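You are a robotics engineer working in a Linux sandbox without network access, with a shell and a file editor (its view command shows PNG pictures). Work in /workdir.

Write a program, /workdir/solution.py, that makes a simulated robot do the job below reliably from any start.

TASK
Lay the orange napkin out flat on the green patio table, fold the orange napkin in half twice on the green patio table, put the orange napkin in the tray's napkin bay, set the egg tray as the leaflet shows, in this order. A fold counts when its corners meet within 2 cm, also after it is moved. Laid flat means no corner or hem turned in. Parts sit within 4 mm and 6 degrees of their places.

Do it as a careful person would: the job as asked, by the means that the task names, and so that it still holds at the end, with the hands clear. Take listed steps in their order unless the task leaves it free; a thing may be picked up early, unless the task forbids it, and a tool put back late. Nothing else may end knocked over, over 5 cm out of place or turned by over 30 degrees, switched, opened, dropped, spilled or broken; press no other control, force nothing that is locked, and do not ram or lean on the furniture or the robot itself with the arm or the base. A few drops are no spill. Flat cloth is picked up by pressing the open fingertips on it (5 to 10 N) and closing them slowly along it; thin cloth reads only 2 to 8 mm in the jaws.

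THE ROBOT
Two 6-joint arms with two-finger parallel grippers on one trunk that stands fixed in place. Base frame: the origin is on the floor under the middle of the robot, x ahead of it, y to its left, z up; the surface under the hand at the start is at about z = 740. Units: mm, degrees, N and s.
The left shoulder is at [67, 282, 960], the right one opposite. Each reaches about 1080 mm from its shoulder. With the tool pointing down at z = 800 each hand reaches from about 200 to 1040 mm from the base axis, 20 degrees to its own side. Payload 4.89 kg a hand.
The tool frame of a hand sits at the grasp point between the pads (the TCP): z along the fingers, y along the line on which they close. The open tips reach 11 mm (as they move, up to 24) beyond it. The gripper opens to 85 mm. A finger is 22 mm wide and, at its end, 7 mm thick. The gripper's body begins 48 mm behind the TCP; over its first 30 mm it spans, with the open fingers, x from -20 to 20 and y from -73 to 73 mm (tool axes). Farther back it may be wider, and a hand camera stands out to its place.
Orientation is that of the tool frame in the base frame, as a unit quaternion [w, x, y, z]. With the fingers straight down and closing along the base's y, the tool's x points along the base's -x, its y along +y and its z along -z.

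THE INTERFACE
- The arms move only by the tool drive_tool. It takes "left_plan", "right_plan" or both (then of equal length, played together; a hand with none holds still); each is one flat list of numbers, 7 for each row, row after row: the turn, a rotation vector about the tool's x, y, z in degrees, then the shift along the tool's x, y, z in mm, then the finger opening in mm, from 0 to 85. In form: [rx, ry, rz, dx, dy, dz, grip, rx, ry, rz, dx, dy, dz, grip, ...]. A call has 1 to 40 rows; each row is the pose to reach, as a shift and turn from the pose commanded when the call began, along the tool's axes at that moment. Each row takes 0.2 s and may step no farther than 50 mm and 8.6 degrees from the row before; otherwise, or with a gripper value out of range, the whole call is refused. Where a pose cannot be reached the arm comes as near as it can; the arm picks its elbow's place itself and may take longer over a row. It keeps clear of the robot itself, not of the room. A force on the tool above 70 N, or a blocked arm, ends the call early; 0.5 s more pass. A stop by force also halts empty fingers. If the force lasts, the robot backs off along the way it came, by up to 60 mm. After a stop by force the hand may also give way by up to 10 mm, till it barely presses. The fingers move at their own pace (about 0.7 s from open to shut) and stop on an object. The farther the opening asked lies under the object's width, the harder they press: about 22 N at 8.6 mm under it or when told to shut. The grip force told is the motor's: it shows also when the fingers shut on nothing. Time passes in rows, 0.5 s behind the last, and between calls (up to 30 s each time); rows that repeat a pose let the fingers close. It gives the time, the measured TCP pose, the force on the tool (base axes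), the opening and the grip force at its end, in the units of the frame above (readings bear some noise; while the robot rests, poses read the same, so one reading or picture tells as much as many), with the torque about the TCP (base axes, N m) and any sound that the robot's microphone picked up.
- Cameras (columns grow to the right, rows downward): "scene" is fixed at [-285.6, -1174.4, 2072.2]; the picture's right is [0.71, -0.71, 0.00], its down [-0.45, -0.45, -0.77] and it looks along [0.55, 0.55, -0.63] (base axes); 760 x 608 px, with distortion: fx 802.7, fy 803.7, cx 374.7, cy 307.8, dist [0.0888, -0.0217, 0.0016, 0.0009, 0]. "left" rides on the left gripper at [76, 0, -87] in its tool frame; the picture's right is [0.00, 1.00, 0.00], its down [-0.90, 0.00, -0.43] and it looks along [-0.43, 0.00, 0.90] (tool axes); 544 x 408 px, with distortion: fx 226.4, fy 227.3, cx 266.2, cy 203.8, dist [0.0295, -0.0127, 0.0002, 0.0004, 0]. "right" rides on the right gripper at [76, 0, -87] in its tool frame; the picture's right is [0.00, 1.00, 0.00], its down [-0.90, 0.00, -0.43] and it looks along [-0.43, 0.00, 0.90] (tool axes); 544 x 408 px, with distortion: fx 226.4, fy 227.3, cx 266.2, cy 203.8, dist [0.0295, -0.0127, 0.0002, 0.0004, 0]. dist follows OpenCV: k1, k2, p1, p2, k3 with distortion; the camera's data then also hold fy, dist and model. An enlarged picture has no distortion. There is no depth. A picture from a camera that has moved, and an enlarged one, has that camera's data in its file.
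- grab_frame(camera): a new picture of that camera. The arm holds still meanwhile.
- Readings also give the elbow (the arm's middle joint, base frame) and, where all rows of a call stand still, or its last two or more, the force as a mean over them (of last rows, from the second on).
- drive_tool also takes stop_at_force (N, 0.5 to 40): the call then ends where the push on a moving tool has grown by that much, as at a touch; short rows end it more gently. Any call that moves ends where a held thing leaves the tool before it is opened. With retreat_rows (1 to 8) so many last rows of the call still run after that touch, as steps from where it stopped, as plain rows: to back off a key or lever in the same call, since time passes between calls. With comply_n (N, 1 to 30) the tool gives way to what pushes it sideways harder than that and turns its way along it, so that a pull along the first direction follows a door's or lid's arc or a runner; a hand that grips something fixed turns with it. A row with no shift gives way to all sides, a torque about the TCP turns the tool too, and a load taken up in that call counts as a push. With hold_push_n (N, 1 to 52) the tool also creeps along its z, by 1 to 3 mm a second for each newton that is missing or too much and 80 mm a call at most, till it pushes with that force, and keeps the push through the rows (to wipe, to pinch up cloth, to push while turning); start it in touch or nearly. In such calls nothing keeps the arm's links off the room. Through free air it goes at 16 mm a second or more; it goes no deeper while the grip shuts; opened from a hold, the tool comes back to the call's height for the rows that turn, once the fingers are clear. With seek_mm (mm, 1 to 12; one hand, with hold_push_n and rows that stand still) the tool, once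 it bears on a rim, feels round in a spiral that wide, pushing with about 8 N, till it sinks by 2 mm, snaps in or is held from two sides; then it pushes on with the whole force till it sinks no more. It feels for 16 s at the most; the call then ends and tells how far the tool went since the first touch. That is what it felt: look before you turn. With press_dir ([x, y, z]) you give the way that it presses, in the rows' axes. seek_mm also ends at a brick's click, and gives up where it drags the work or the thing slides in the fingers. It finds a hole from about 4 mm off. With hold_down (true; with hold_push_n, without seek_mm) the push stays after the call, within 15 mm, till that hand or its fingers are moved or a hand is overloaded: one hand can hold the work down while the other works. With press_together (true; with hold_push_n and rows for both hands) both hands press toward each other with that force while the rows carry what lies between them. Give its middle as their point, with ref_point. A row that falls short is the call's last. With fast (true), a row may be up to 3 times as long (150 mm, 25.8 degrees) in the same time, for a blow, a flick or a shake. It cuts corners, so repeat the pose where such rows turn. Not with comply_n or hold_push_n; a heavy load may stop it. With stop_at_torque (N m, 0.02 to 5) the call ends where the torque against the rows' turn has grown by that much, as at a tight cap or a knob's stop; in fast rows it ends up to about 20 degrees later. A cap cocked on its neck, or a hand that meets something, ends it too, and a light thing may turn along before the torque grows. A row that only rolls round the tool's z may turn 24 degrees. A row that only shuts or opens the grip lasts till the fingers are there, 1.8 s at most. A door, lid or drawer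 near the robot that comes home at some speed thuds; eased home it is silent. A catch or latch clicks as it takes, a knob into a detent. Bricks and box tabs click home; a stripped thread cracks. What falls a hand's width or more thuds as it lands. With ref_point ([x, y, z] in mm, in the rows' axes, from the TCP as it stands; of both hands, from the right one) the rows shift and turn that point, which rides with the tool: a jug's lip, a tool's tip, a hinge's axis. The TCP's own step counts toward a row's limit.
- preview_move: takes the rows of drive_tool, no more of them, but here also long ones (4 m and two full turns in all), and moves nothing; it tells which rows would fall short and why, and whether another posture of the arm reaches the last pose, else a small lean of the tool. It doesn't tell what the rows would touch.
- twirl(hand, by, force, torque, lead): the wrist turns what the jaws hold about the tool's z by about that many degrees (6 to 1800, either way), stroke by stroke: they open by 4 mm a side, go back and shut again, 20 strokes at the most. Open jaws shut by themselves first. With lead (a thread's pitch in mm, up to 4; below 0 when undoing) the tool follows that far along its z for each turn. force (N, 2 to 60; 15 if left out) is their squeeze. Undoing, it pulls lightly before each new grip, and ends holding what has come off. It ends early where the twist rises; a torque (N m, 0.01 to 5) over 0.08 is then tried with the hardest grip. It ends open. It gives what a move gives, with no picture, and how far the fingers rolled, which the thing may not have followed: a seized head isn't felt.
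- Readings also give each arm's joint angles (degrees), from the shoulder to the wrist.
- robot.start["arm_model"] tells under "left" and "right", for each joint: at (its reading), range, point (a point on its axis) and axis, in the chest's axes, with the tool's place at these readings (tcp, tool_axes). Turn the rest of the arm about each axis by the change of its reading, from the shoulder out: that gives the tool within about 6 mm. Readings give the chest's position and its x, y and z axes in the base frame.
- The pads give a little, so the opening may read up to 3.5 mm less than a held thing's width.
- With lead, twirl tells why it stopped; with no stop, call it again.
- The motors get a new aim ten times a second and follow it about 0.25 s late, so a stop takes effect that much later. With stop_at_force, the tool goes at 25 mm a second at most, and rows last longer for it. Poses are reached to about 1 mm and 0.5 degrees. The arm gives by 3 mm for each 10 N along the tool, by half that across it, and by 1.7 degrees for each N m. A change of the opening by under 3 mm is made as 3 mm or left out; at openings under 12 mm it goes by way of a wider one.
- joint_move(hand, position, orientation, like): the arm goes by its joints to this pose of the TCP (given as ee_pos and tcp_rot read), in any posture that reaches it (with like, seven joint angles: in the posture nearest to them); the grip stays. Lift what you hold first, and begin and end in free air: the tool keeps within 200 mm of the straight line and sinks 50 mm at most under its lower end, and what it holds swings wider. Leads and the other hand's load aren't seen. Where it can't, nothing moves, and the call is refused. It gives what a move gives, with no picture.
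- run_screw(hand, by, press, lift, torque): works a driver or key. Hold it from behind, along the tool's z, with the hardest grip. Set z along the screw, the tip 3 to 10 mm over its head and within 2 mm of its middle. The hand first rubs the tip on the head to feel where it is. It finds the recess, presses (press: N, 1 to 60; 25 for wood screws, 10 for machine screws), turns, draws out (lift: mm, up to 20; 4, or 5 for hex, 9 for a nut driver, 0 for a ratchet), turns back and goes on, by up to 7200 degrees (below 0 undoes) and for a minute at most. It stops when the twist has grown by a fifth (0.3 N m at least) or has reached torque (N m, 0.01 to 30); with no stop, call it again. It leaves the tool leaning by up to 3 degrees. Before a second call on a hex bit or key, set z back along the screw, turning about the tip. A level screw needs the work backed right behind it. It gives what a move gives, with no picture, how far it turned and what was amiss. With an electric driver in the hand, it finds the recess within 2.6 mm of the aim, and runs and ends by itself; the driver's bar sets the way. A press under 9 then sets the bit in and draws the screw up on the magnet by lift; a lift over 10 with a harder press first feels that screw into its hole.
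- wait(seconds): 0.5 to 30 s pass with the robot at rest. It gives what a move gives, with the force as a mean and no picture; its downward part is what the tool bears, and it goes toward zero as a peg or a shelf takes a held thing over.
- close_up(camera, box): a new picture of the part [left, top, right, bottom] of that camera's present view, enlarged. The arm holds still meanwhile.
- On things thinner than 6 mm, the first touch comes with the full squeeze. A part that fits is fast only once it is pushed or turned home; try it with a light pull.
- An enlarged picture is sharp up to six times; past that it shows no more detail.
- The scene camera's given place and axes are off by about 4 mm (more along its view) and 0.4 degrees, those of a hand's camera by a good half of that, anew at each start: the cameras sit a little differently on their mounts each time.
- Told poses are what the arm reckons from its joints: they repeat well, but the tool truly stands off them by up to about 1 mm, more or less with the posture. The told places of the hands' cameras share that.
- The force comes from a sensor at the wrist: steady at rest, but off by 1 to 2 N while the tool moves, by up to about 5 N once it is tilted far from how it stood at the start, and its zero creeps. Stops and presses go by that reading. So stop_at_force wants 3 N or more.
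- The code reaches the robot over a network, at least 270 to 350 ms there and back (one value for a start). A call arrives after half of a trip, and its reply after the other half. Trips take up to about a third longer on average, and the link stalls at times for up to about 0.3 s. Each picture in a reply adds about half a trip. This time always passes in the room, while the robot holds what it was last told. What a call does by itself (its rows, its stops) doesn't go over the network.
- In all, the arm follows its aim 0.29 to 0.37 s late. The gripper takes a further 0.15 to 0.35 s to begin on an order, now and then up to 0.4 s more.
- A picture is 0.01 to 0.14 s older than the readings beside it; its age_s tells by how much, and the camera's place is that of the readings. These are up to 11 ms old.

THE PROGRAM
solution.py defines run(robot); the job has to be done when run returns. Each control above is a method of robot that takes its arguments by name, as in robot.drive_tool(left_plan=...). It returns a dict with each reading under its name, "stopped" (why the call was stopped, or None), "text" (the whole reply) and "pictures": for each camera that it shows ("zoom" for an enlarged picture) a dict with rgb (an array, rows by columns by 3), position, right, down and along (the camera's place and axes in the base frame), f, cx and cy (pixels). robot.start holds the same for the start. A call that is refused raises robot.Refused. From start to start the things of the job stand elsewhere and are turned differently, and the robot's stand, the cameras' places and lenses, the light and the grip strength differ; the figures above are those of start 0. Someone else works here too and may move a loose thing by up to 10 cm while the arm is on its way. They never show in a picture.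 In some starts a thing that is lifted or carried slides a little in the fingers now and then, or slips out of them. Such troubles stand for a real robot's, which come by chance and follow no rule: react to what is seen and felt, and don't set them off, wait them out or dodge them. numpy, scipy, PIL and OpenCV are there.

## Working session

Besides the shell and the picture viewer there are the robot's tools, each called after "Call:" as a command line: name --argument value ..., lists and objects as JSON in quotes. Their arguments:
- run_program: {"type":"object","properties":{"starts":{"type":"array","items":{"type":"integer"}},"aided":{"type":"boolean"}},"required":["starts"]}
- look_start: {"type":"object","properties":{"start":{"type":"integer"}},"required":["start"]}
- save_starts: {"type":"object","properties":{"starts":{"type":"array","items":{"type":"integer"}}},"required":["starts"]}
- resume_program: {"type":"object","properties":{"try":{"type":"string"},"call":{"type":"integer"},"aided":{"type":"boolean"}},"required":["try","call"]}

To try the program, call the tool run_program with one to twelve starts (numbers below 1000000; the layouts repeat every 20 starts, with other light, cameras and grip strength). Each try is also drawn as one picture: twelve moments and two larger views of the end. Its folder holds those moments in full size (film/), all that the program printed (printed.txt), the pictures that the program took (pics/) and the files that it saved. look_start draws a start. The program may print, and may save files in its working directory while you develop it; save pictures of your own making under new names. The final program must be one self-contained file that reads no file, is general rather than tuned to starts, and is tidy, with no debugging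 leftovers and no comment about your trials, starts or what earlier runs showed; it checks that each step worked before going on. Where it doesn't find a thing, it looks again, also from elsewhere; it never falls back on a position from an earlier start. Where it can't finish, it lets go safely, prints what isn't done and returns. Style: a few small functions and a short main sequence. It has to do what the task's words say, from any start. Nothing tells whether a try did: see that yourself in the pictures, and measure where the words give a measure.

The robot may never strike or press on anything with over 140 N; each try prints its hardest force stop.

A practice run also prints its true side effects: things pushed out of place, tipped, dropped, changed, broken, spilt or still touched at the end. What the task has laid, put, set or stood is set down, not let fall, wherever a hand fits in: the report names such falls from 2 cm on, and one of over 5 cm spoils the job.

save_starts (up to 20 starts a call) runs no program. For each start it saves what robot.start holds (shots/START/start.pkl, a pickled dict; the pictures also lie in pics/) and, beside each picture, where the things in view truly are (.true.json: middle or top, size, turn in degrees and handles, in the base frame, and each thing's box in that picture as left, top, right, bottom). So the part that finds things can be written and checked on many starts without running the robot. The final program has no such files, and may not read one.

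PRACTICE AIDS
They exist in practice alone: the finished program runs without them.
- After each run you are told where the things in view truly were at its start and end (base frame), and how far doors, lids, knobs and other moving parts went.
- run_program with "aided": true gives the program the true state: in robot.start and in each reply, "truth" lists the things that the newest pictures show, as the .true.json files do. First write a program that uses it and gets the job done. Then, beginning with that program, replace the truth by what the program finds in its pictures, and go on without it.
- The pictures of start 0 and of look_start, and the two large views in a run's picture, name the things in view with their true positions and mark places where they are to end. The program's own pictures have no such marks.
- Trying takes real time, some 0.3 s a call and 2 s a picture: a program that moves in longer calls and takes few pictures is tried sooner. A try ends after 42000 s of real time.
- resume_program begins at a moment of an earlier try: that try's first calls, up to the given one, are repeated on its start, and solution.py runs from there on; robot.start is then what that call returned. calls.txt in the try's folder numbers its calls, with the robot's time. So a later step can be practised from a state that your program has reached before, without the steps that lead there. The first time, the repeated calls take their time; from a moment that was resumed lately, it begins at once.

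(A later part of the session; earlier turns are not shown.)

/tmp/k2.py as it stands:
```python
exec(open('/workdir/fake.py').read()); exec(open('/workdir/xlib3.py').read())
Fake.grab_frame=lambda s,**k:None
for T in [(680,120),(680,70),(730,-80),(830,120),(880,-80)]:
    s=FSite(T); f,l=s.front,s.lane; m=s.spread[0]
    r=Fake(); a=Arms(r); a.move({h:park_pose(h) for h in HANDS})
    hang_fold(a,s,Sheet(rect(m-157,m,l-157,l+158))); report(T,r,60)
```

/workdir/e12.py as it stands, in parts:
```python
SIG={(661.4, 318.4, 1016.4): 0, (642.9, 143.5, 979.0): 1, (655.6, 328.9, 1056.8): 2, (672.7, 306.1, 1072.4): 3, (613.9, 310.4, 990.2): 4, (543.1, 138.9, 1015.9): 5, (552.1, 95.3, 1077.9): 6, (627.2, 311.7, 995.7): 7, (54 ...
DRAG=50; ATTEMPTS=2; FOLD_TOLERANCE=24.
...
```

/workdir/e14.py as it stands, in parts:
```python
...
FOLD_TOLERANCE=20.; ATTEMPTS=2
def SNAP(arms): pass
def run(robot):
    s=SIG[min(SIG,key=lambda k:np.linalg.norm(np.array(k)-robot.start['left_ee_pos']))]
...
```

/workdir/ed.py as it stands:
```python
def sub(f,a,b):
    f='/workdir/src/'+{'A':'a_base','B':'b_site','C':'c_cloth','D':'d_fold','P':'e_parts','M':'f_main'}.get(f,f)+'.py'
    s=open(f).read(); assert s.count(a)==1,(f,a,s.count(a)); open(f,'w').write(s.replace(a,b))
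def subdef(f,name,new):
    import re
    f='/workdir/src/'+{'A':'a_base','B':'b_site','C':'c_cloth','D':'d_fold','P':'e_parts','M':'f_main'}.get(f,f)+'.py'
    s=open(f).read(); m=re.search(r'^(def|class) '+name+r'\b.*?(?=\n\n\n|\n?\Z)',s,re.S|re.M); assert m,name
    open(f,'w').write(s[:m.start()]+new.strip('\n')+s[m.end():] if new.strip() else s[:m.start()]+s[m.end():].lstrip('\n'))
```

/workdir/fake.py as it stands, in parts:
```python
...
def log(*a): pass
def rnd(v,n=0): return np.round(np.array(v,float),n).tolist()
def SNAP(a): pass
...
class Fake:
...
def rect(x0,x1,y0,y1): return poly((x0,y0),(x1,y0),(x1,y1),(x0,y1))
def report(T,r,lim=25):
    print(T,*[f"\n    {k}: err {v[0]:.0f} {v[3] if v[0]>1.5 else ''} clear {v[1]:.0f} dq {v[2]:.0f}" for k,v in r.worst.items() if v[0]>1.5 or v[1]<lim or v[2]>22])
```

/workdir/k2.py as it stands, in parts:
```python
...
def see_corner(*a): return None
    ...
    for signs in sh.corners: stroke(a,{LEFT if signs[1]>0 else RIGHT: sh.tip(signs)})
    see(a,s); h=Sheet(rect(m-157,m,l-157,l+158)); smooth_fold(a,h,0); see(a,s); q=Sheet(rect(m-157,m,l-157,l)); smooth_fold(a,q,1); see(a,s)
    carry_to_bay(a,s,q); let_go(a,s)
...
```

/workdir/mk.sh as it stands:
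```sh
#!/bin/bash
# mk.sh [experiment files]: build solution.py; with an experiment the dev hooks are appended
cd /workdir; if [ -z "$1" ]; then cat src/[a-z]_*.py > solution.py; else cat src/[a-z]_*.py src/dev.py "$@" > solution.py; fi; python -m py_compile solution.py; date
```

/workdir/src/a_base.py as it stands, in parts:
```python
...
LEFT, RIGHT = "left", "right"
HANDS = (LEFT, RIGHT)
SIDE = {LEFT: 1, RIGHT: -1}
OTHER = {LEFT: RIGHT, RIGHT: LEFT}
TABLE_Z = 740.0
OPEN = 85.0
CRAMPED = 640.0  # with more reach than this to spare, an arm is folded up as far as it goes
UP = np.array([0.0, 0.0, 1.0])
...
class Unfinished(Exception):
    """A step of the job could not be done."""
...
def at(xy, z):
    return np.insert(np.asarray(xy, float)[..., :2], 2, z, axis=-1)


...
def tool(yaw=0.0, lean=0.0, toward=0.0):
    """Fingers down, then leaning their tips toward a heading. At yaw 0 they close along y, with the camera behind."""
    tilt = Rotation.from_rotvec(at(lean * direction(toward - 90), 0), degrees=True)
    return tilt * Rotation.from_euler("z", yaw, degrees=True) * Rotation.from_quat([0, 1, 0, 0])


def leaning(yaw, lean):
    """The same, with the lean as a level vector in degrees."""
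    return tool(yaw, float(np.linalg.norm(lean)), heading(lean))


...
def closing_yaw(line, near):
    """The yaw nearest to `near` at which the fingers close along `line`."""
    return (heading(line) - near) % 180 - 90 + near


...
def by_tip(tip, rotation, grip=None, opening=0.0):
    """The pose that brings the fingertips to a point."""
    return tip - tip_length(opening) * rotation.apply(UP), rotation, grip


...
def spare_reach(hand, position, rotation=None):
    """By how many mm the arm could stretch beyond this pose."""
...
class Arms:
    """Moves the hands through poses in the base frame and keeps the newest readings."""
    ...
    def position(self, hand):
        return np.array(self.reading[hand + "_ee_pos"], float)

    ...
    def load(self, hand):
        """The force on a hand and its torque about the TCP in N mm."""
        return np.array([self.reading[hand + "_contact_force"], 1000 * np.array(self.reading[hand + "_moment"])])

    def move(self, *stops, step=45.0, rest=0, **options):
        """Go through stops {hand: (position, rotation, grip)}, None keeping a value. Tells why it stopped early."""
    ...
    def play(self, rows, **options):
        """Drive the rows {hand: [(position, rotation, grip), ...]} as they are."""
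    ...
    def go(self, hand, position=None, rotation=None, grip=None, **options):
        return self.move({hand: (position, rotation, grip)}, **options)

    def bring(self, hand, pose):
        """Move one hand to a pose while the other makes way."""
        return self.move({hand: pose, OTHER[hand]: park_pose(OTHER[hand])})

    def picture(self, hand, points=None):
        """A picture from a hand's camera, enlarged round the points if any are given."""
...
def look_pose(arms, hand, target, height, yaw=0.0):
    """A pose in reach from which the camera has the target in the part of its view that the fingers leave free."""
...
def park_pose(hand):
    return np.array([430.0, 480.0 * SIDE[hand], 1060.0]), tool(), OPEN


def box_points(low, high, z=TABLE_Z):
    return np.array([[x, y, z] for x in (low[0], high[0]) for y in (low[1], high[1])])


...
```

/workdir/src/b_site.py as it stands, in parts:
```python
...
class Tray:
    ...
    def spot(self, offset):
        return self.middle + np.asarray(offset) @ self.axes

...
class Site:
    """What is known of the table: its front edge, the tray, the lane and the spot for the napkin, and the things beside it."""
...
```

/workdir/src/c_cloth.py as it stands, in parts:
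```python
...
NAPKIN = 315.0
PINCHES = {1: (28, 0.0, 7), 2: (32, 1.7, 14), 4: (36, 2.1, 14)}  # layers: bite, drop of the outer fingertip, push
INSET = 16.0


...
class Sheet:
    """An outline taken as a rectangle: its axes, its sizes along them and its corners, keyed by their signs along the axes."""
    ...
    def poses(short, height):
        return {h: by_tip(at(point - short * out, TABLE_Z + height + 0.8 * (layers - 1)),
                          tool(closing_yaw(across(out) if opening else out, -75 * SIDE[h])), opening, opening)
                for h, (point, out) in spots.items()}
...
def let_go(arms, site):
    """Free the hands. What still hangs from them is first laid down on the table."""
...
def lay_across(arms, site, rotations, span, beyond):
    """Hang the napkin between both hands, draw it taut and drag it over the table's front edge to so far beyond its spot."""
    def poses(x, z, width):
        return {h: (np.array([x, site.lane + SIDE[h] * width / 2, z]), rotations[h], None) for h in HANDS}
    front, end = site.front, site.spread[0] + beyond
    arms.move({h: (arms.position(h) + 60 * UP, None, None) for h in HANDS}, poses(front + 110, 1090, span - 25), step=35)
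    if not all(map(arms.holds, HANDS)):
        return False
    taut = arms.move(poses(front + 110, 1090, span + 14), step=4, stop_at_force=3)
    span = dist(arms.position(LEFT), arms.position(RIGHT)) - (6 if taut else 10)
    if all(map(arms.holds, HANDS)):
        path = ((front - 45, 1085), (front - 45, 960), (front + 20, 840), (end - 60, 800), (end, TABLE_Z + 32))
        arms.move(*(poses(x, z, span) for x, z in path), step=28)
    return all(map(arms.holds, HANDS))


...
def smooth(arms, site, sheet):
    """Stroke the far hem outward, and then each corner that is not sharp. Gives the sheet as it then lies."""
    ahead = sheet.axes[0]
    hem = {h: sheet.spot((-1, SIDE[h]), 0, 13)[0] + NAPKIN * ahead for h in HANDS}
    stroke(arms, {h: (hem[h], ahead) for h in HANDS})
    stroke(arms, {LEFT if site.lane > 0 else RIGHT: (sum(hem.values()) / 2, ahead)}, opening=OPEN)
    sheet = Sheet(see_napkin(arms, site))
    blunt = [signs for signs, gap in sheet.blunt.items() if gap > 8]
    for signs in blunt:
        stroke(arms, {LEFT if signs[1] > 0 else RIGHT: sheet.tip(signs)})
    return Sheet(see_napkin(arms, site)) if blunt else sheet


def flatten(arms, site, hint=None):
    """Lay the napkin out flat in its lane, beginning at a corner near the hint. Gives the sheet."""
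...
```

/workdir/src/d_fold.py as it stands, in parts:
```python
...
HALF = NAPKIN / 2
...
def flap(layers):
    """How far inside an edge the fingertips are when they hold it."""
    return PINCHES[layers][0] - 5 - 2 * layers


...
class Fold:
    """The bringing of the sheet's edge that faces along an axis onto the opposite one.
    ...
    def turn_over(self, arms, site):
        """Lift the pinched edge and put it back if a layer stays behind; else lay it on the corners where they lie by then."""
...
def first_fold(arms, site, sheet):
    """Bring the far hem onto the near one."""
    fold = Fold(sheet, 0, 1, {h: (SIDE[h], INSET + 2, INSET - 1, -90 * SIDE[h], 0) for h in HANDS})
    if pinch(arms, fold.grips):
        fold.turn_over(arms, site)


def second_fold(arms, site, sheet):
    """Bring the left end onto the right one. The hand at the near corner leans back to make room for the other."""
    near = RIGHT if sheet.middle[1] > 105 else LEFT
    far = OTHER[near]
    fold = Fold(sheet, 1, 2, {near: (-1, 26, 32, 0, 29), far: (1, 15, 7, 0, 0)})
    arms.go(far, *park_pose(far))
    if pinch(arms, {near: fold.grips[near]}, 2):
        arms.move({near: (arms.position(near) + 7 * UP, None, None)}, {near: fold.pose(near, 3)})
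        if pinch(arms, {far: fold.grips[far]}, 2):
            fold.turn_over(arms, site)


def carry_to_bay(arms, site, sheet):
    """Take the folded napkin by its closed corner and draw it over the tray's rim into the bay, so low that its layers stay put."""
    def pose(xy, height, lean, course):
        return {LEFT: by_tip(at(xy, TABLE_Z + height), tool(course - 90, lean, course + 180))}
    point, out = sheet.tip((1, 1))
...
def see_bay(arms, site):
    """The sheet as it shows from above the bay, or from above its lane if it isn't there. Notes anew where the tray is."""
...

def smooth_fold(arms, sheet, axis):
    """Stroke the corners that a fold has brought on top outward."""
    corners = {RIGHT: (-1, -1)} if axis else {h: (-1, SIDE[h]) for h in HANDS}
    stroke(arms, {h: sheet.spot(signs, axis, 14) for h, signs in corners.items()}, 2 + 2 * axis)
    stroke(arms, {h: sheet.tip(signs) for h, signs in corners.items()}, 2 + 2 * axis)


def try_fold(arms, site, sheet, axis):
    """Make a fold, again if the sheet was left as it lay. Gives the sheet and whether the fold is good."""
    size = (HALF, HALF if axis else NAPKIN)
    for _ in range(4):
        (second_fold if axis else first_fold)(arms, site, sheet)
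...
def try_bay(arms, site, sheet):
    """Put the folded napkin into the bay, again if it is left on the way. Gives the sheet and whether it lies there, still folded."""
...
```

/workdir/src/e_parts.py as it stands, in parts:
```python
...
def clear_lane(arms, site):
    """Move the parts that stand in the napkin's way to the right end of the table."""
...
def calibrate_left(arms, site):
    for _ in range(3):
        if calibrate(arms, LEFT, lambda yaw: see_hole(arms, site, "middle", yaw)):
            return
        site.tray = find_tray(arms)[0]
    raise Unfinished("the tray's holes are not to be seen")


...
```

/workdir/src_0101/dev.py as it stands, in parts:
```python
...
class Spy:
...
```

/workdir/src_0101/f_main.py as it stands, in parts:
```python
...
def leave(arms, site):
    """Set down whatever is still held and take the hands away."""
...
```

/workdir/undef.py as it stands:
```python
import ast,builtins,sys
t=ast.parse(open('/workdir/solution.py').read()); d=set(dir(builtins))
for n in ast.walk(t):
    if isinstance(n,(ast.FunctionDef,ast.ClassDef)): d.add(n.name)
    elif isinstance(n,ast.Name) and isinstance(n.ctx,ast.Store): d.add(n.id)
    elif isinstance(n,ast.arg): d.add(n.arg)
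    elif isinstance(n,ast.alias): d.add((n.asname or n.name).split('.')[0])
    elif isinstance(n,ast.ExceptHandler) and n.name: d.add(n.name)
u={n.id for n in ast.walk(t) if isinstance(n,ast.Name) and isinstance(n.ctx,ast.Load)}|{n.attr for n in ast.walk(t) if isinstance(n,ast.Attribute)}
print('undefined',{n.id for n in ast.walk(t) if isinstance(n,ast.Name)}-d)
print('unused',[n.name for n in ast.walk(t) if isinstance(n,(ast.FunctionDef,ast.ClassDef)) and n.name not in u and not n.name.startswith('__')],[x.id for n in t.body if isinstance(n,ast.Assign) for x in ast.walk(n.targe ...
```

```bash
cd /workdir; cp -r src src_0102
PYTHONPATH=. python - <<'E'
from ed import *
subdef('C','pinch','''
def pinning(grip, bite, drop, width, height):
    """The pose with the inner fingertip a bite inside the grip's edge, and the outer one lower than it by the drop."""
    point, normal, yaw = grip
    slope = drop / (max(width, 8) + 7)
    tip = at(point - (bite - width / 2) * normal, TABLE_Z + height + abs(slope) * (width / 2 + 7))
    return by_tip(tip, leaning(yaw, -math.degrees(slope) * normal), width, width)


def touch_down(arms, hands, pose):
    """Lower the hands through pose(hand, height) till each touches. Gives the heights."""
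    if len(hands) > 1:
        arms.move({h: pose(h, 8) for h in hands}, step=5, stop_at_force=5)
    for hand in hands:
        arms.go(hand, *pose(hand, -6), step=4, stop_at_force=3.5)
    return {h: arms.position(h)[2] - pose(h, 0)[0][2] for h in hands}


def pinch(arms, grips, layers=1, deeper=0):
    """For {hand: (point on the edge, outward normal, yaw)}: pin the cloth with one fingertip and draw the other up to it.
    On several layers the tool is leant till both fingers bear alike: the outer one then catches the lowest layer."""
    bite, drop, push = np.add(PINCHES[layers], (deeper, 0, 0)).tolist()
    opening = bite + 8

    def pose(hand, height, width=opening):
        return pinning(grips[hand], bite, drop, width, height)
    arms.move(*({h: pose(h, height) for h in grips} for height in (130, 36)), rest=3 * (layers > 1))
    unloaded = {h: arms.load(h) for h in grips}
    floor = touch_down(arms, grips, pose)
    if max(floor.values()) > 16:
        return False
    for hand in [*grips] * 5 if layers > 1 else ():
        arms.play({hand: [pose(hand, floor[hand])] * 6}, hold_push_n=push)
        (force, torque), normal = arms.load(hand) - unloaded[hand], at(grips[hand][1], 0)
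        outward = (torque @ np.cross(normal, UP) - 22 * force @ normal) / max(force[2], 3)
        log('   level', round(drop, 2), round(outward), rnd(force, 1))
        if -6 < outward < 13:
            break
        drop += np.clip((4 - outward) / 40, -0.7, 0.7)
        floor[hand] = arms.position(hand)[2] - pose(hand, 0)[0][2]
    widths = [*np.linspace(opening, 0, 9 if layers == 1 else 13)[1:], 0]
    arms.play({h: [pose(h, floor[h], w) for w in widths] for h in grips}, hold_push_n=push)
    arms.move({h: (arms.position(h) + 1.5 * UP, None, None) for h in grips}, rest=2)
    return all(map(arms.holds, grips))
''')
subdef('C','stroke','''
def stroke(arms, spots, span=54):
    """For {hand: (point on the edge, outward normal)}: pin the cloth with one fingertip and sweep the other out to that edge.
    What is turned up lies down, and no layer is dragged along."""
    def pose(hand, height, width=14):
        return pinning((*spots[hand], closing_yaw(spots[hand][1], -75 * SIDE[hand])), span, -CLEAR, width, height)
    arms.move({**{h: park_pose(h) for h in HANDS}, **{h: pose(h, 130) for h in spots}}, {h: pose(h, 30) for h in spots})
    floor = touch_down(arms, spots, pose)
    widths = [14, 14, *range(14, span - 3, 4), span - 3, span - 3]
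    arms.play({h: [pose(h, floor[h], w) for w in widths] for h in spots}, hold_push_n=6)
    arms.move({h: (arms.position(h) + 130 * UP, None, None) for h in spots})
''')
sub('C','INSET = 16.0','INSET = 16.0\nCLEAR = 1.0')
sub('C','2: (32, 1.7, 14)','2: (30, 1.7, 12)')
sub('C','''    stroke(arms, {LEFT if site.lane > 0 else RIGHT: (sum(hem.values()) / 2, ahead)}, opening=OPEN)
''','')
sub('C','''        return {h: (np.array([x, site.lane + SIDE[h] * width / 2, z]), rotations[h], None) for h in HANDS}
''','''        points = {h: np.array([x, site.lane + SIDE[h] * width / 2, z]) for h in HANDS}
        rise = next(r for r in range(0, 400, 10) if all(spare_reach(h, points[h] + r * UP, rotations[h]) < CRAMPED - 40 for h in HANDS))
        return {h: (points[h] + rise * UP, rotations[h], None) for h in HANDS}
''')
sub('C','''    if all(map(arms.holds, HANDS)):
        path = ((front - 45, 1085), (front - 45, 960), (front + 20, 840), (end - 60, 800), (end, TABLE_Z + 32))
        arms.move(*(poses(x, z, span) for x, z in path), step=28)
    return all(map(arms.holds, HANDS))
''','''    path = ((front - 45, 1085), (front - 45, 960), (front + 20, 840), (front + 90, 815), (end - 60, 800), (end, TABLE_Z + 32))
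    return all(map(arms.holds, HANDS)) and not arms.move(*(poses(x, z, span) for x, z in path), step=28) and all(map(arms.holds, HANDS))
''')
sub('D','''    return PINCHES[layers][0] - 5 - 2 * layers''','''    return PINCHES[layers][0] - (7 if layers == 1 else 3)''')
subdef('D','second_fold','''
def second_fold(arms, site, sheet):
    """Bring the left end onto the right one. The hand at the near corner leans back to make room for the other."""
    near = RIGHT if sheet.middle[1] > 105 else LEFT
    far = OTHER[near]
    fold = Fold(sheet, 1, 2, {near: (-1, 24, 25, 0, 31), far: (1, 24, 20, 0, 0)})
    arms.go(far, *park_pose(far))
    if pinch(arms, {near: fold.grips[near]}, 2):
        arms.move({near: (arms.position(near) + 6 * UP, None, None)}, {near: fold.pose(near, 3)})
        arms.go(far, *pinning(fold.grips[far], 30, 0, 38, 130))
        corner, (point, *rest) = see_corner(arms, site, far, sheet, (1, 1)), fold.grips[far]
        if corner is not None:
            fold.grips[far] = point + corner - sheet.corners[1, 1], *rest
        if pinch(arms, {far: fold.grips[far]}, 2):
            fold.turn_over(arms, site)
''')
subdef('D','smooth_fold','''
def smooth_fold(arms, sheet, axis):
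    """Stroke the corners that a fold has brought on top outward."""
    corners = {RIGHT: (-1, -1)} if axis else {h: (-1, SIDE[h]) for h in HANDS}
    stroke(arms, {h: sheet.spot(signs, axis, 15) for h, signs in corners.items()}, 74)
    SNAP(arms)
    if axis:
        stroke(arms, {RIGHT: sheet.tip((-1, -1))})
    else:
        stroke(arms, {LEFT: sheet.spot((-1, 1), 0, HALF)}, 74)
''')
sub('D','''    SNAP(arms)
    paths''','''    paths''')
E
grep -n "stroke" k2.py | cut -c1-150; sed -i 's/for T in \[.*\]:/for T in [(680,120),(680,70),(730,-80),(730,70),(780,20),(830,120),(830,70),(880,-80)]:/' k2.py
cat >> k2.py <<'E'
    r=Fake(); a=Arms(r); a.move({h:park_pose(h) for h in HANDS}); second_fold(a,s,h); let_go(a,s); first_fold(a,s,sh); let_go(a,s)
    for yaw in (0,-125):
        a.move({h:(np.array([f+120,l+175*SIDE[h],800]),None,0) for h in HANDS}); lay_across(a,s,{LEFT: tool(yaw, 30, -90), RIGHT: tool(45, 20, 90)},365,90); lay_across(a,s,{LEFT: tool(-90 if yaw else 90, 30, -90), RIGHT: tool(90)}, 272, 130)
    b=s.tray.bay; stroke(a,{LEFT:Sheet(rect(b[0]-80,b[0]+80,b[1]-80,b[1]+80)).tip((-1,-1))})
    report(T,r,40)
E
sed -i 's/if f.f_code.co_name in(.pinch.,.slip_off.)/if f.f_code.co_name in("pinch","slip_off","touch_down")/' fake.py; python k2.py 2>&1 | cut -c1-200
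```

```text
14:    for signs in sh.corners: stroke(a,{LEFT if signs[1]>0 else RIGHT: sh.tip(signs)})
(680, 120)
(680, 120) 
    pinch/second_fold: err 0  clear 34 dq 9 
    touch_down/pinch: err 0  clear 34 dq 1 
    swing: err 0  clear 31 dq 7 
    slip_off/turn_over: err 0  clear 32 dq 7 
    release: err 0  clear 38 dq 15
(680, 70)
(680, 70) 
    pinch/second_fold: err 0  clear 34 dq 7 
    touch_down/pinch: err 0  clear 34 dq 1 
    swing: err 0  clear 31 dq 7 
    slip_off/turn_over: err 0  clear 32 dq 7
(730, -80)
(730, -80) 
    pinch/second_fold: err 0  clear 34 dq 6 
    touch_down/pinch: err 0  clear 34 dq 1 
    swing: err 0  clear 31 dq 10 
    slip_off/turn_over: err 0  clear 27 dq 6 
    release: err 0  clear 28 dq 12
(730, 70)
(730, 70) 
    pinch/second_fold: err 0  clear 34 dq 6 
    touch_down/pinch: err 0  clear 34 dq 1 
    swing: err 0  clear 31 dq 10 
    slip_off/turn_over: err 0  clear 32 dq 7
(780, 20)
(780, 20) 
    pinch/second_fold: err 0  clear 34 dq 6 
    touch_down/pinch: err 0  clear 34 dq 1 
    swing: err 0  clear 31 dq 8 
    slip_off/turn_over: err 0  clear 32 dq 5
(830, 120)
(830, 120) 
    pinch/second_fold: err 0  clear 34 dq 12 
    touch_down/pinch: err 0  clear 34 dq 1 
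    swing: err 0  clear 31 dq 9 
    slip_off/turn_over: err 0  clear 32 dq 5 
    release: err 0  clear 38 dq 13
(830, 70)
(830, 70) 
    pinch/second_fold: err 0  clear 34 dq 5 
    touch_down/pinch: err 0  clear 34 dq 1 
    swing: err 0  clear 31 dq 8 
    slip_off/turn_over: err 0  clear 32 dq 5
(880, -80)
(880, -80) 
    pinch/second_fold: err 0  clear 34 dq 6 
    touch_down/pinch: err 0  clear 34 dq 0 
    swing: err 0  clear 31 dq 8 
    slip_off/turn_over: err 0  clear 32 dq 4
```

```bash
cd /workdir; (head -1 e12.py; cat <<'E'
FOLD_TOLERANCE=26.
STARTS=[12,2,16,18,5,9,13,10,1,4,7,8]
def SNAP(arms):
    arms.robot.grab_frame(camera='scene')
def close_views(arms,xy,z):
    arms.bring(LEFT,look_pose(arms,LEFT,at(xy,z),230)); arms.picture(LEFT,box_points(xy-110,xy+110,z))
def run(robot):
    global CLEAR
    s=SIG[min(SIG,key=lambda k:np.linalg.norm(np.array(k)-robot.start['left_ee_pos']))]
    i=STARTS.index(s); CLEAR=(0.6,1.6)[i%2]; log('start',s,CLEAR)
    robot=Spy(robot); arms=Arms(robot)
    site=Site(arms); calibrate_left(arms,site); clear_lane(arms,site)
    robot.limit=3900
    try:
        sheet=flatten(arms,site)
        for axis in (0,1):
            sheet,ok=try_fold(arms,site,sheet,axis)
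            if not ok: raise Unfinished('fold %d'%axis)
        close_views(arms,sheet.middle,744)
        sheet,ok=try_bay(arms,site,sheet); print(ok)
        close_views(arms,sheet.middle,750)
        stroke(arms,{LEFT:sheet.tip((-1,-1))}); sheet=see_bay(arms,site); close_views(arms,sheet.middle,750)
    except Unfinished as e: log('UNFINISHED',e); print(e)
    robot.limit=1e9; leave(arms,site)
E
) > e15.py; ./mk.sh e15.py; python undef.py
```

```text
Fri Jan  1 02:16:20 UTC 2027
undefined set()
unused ['true_T'] []
```

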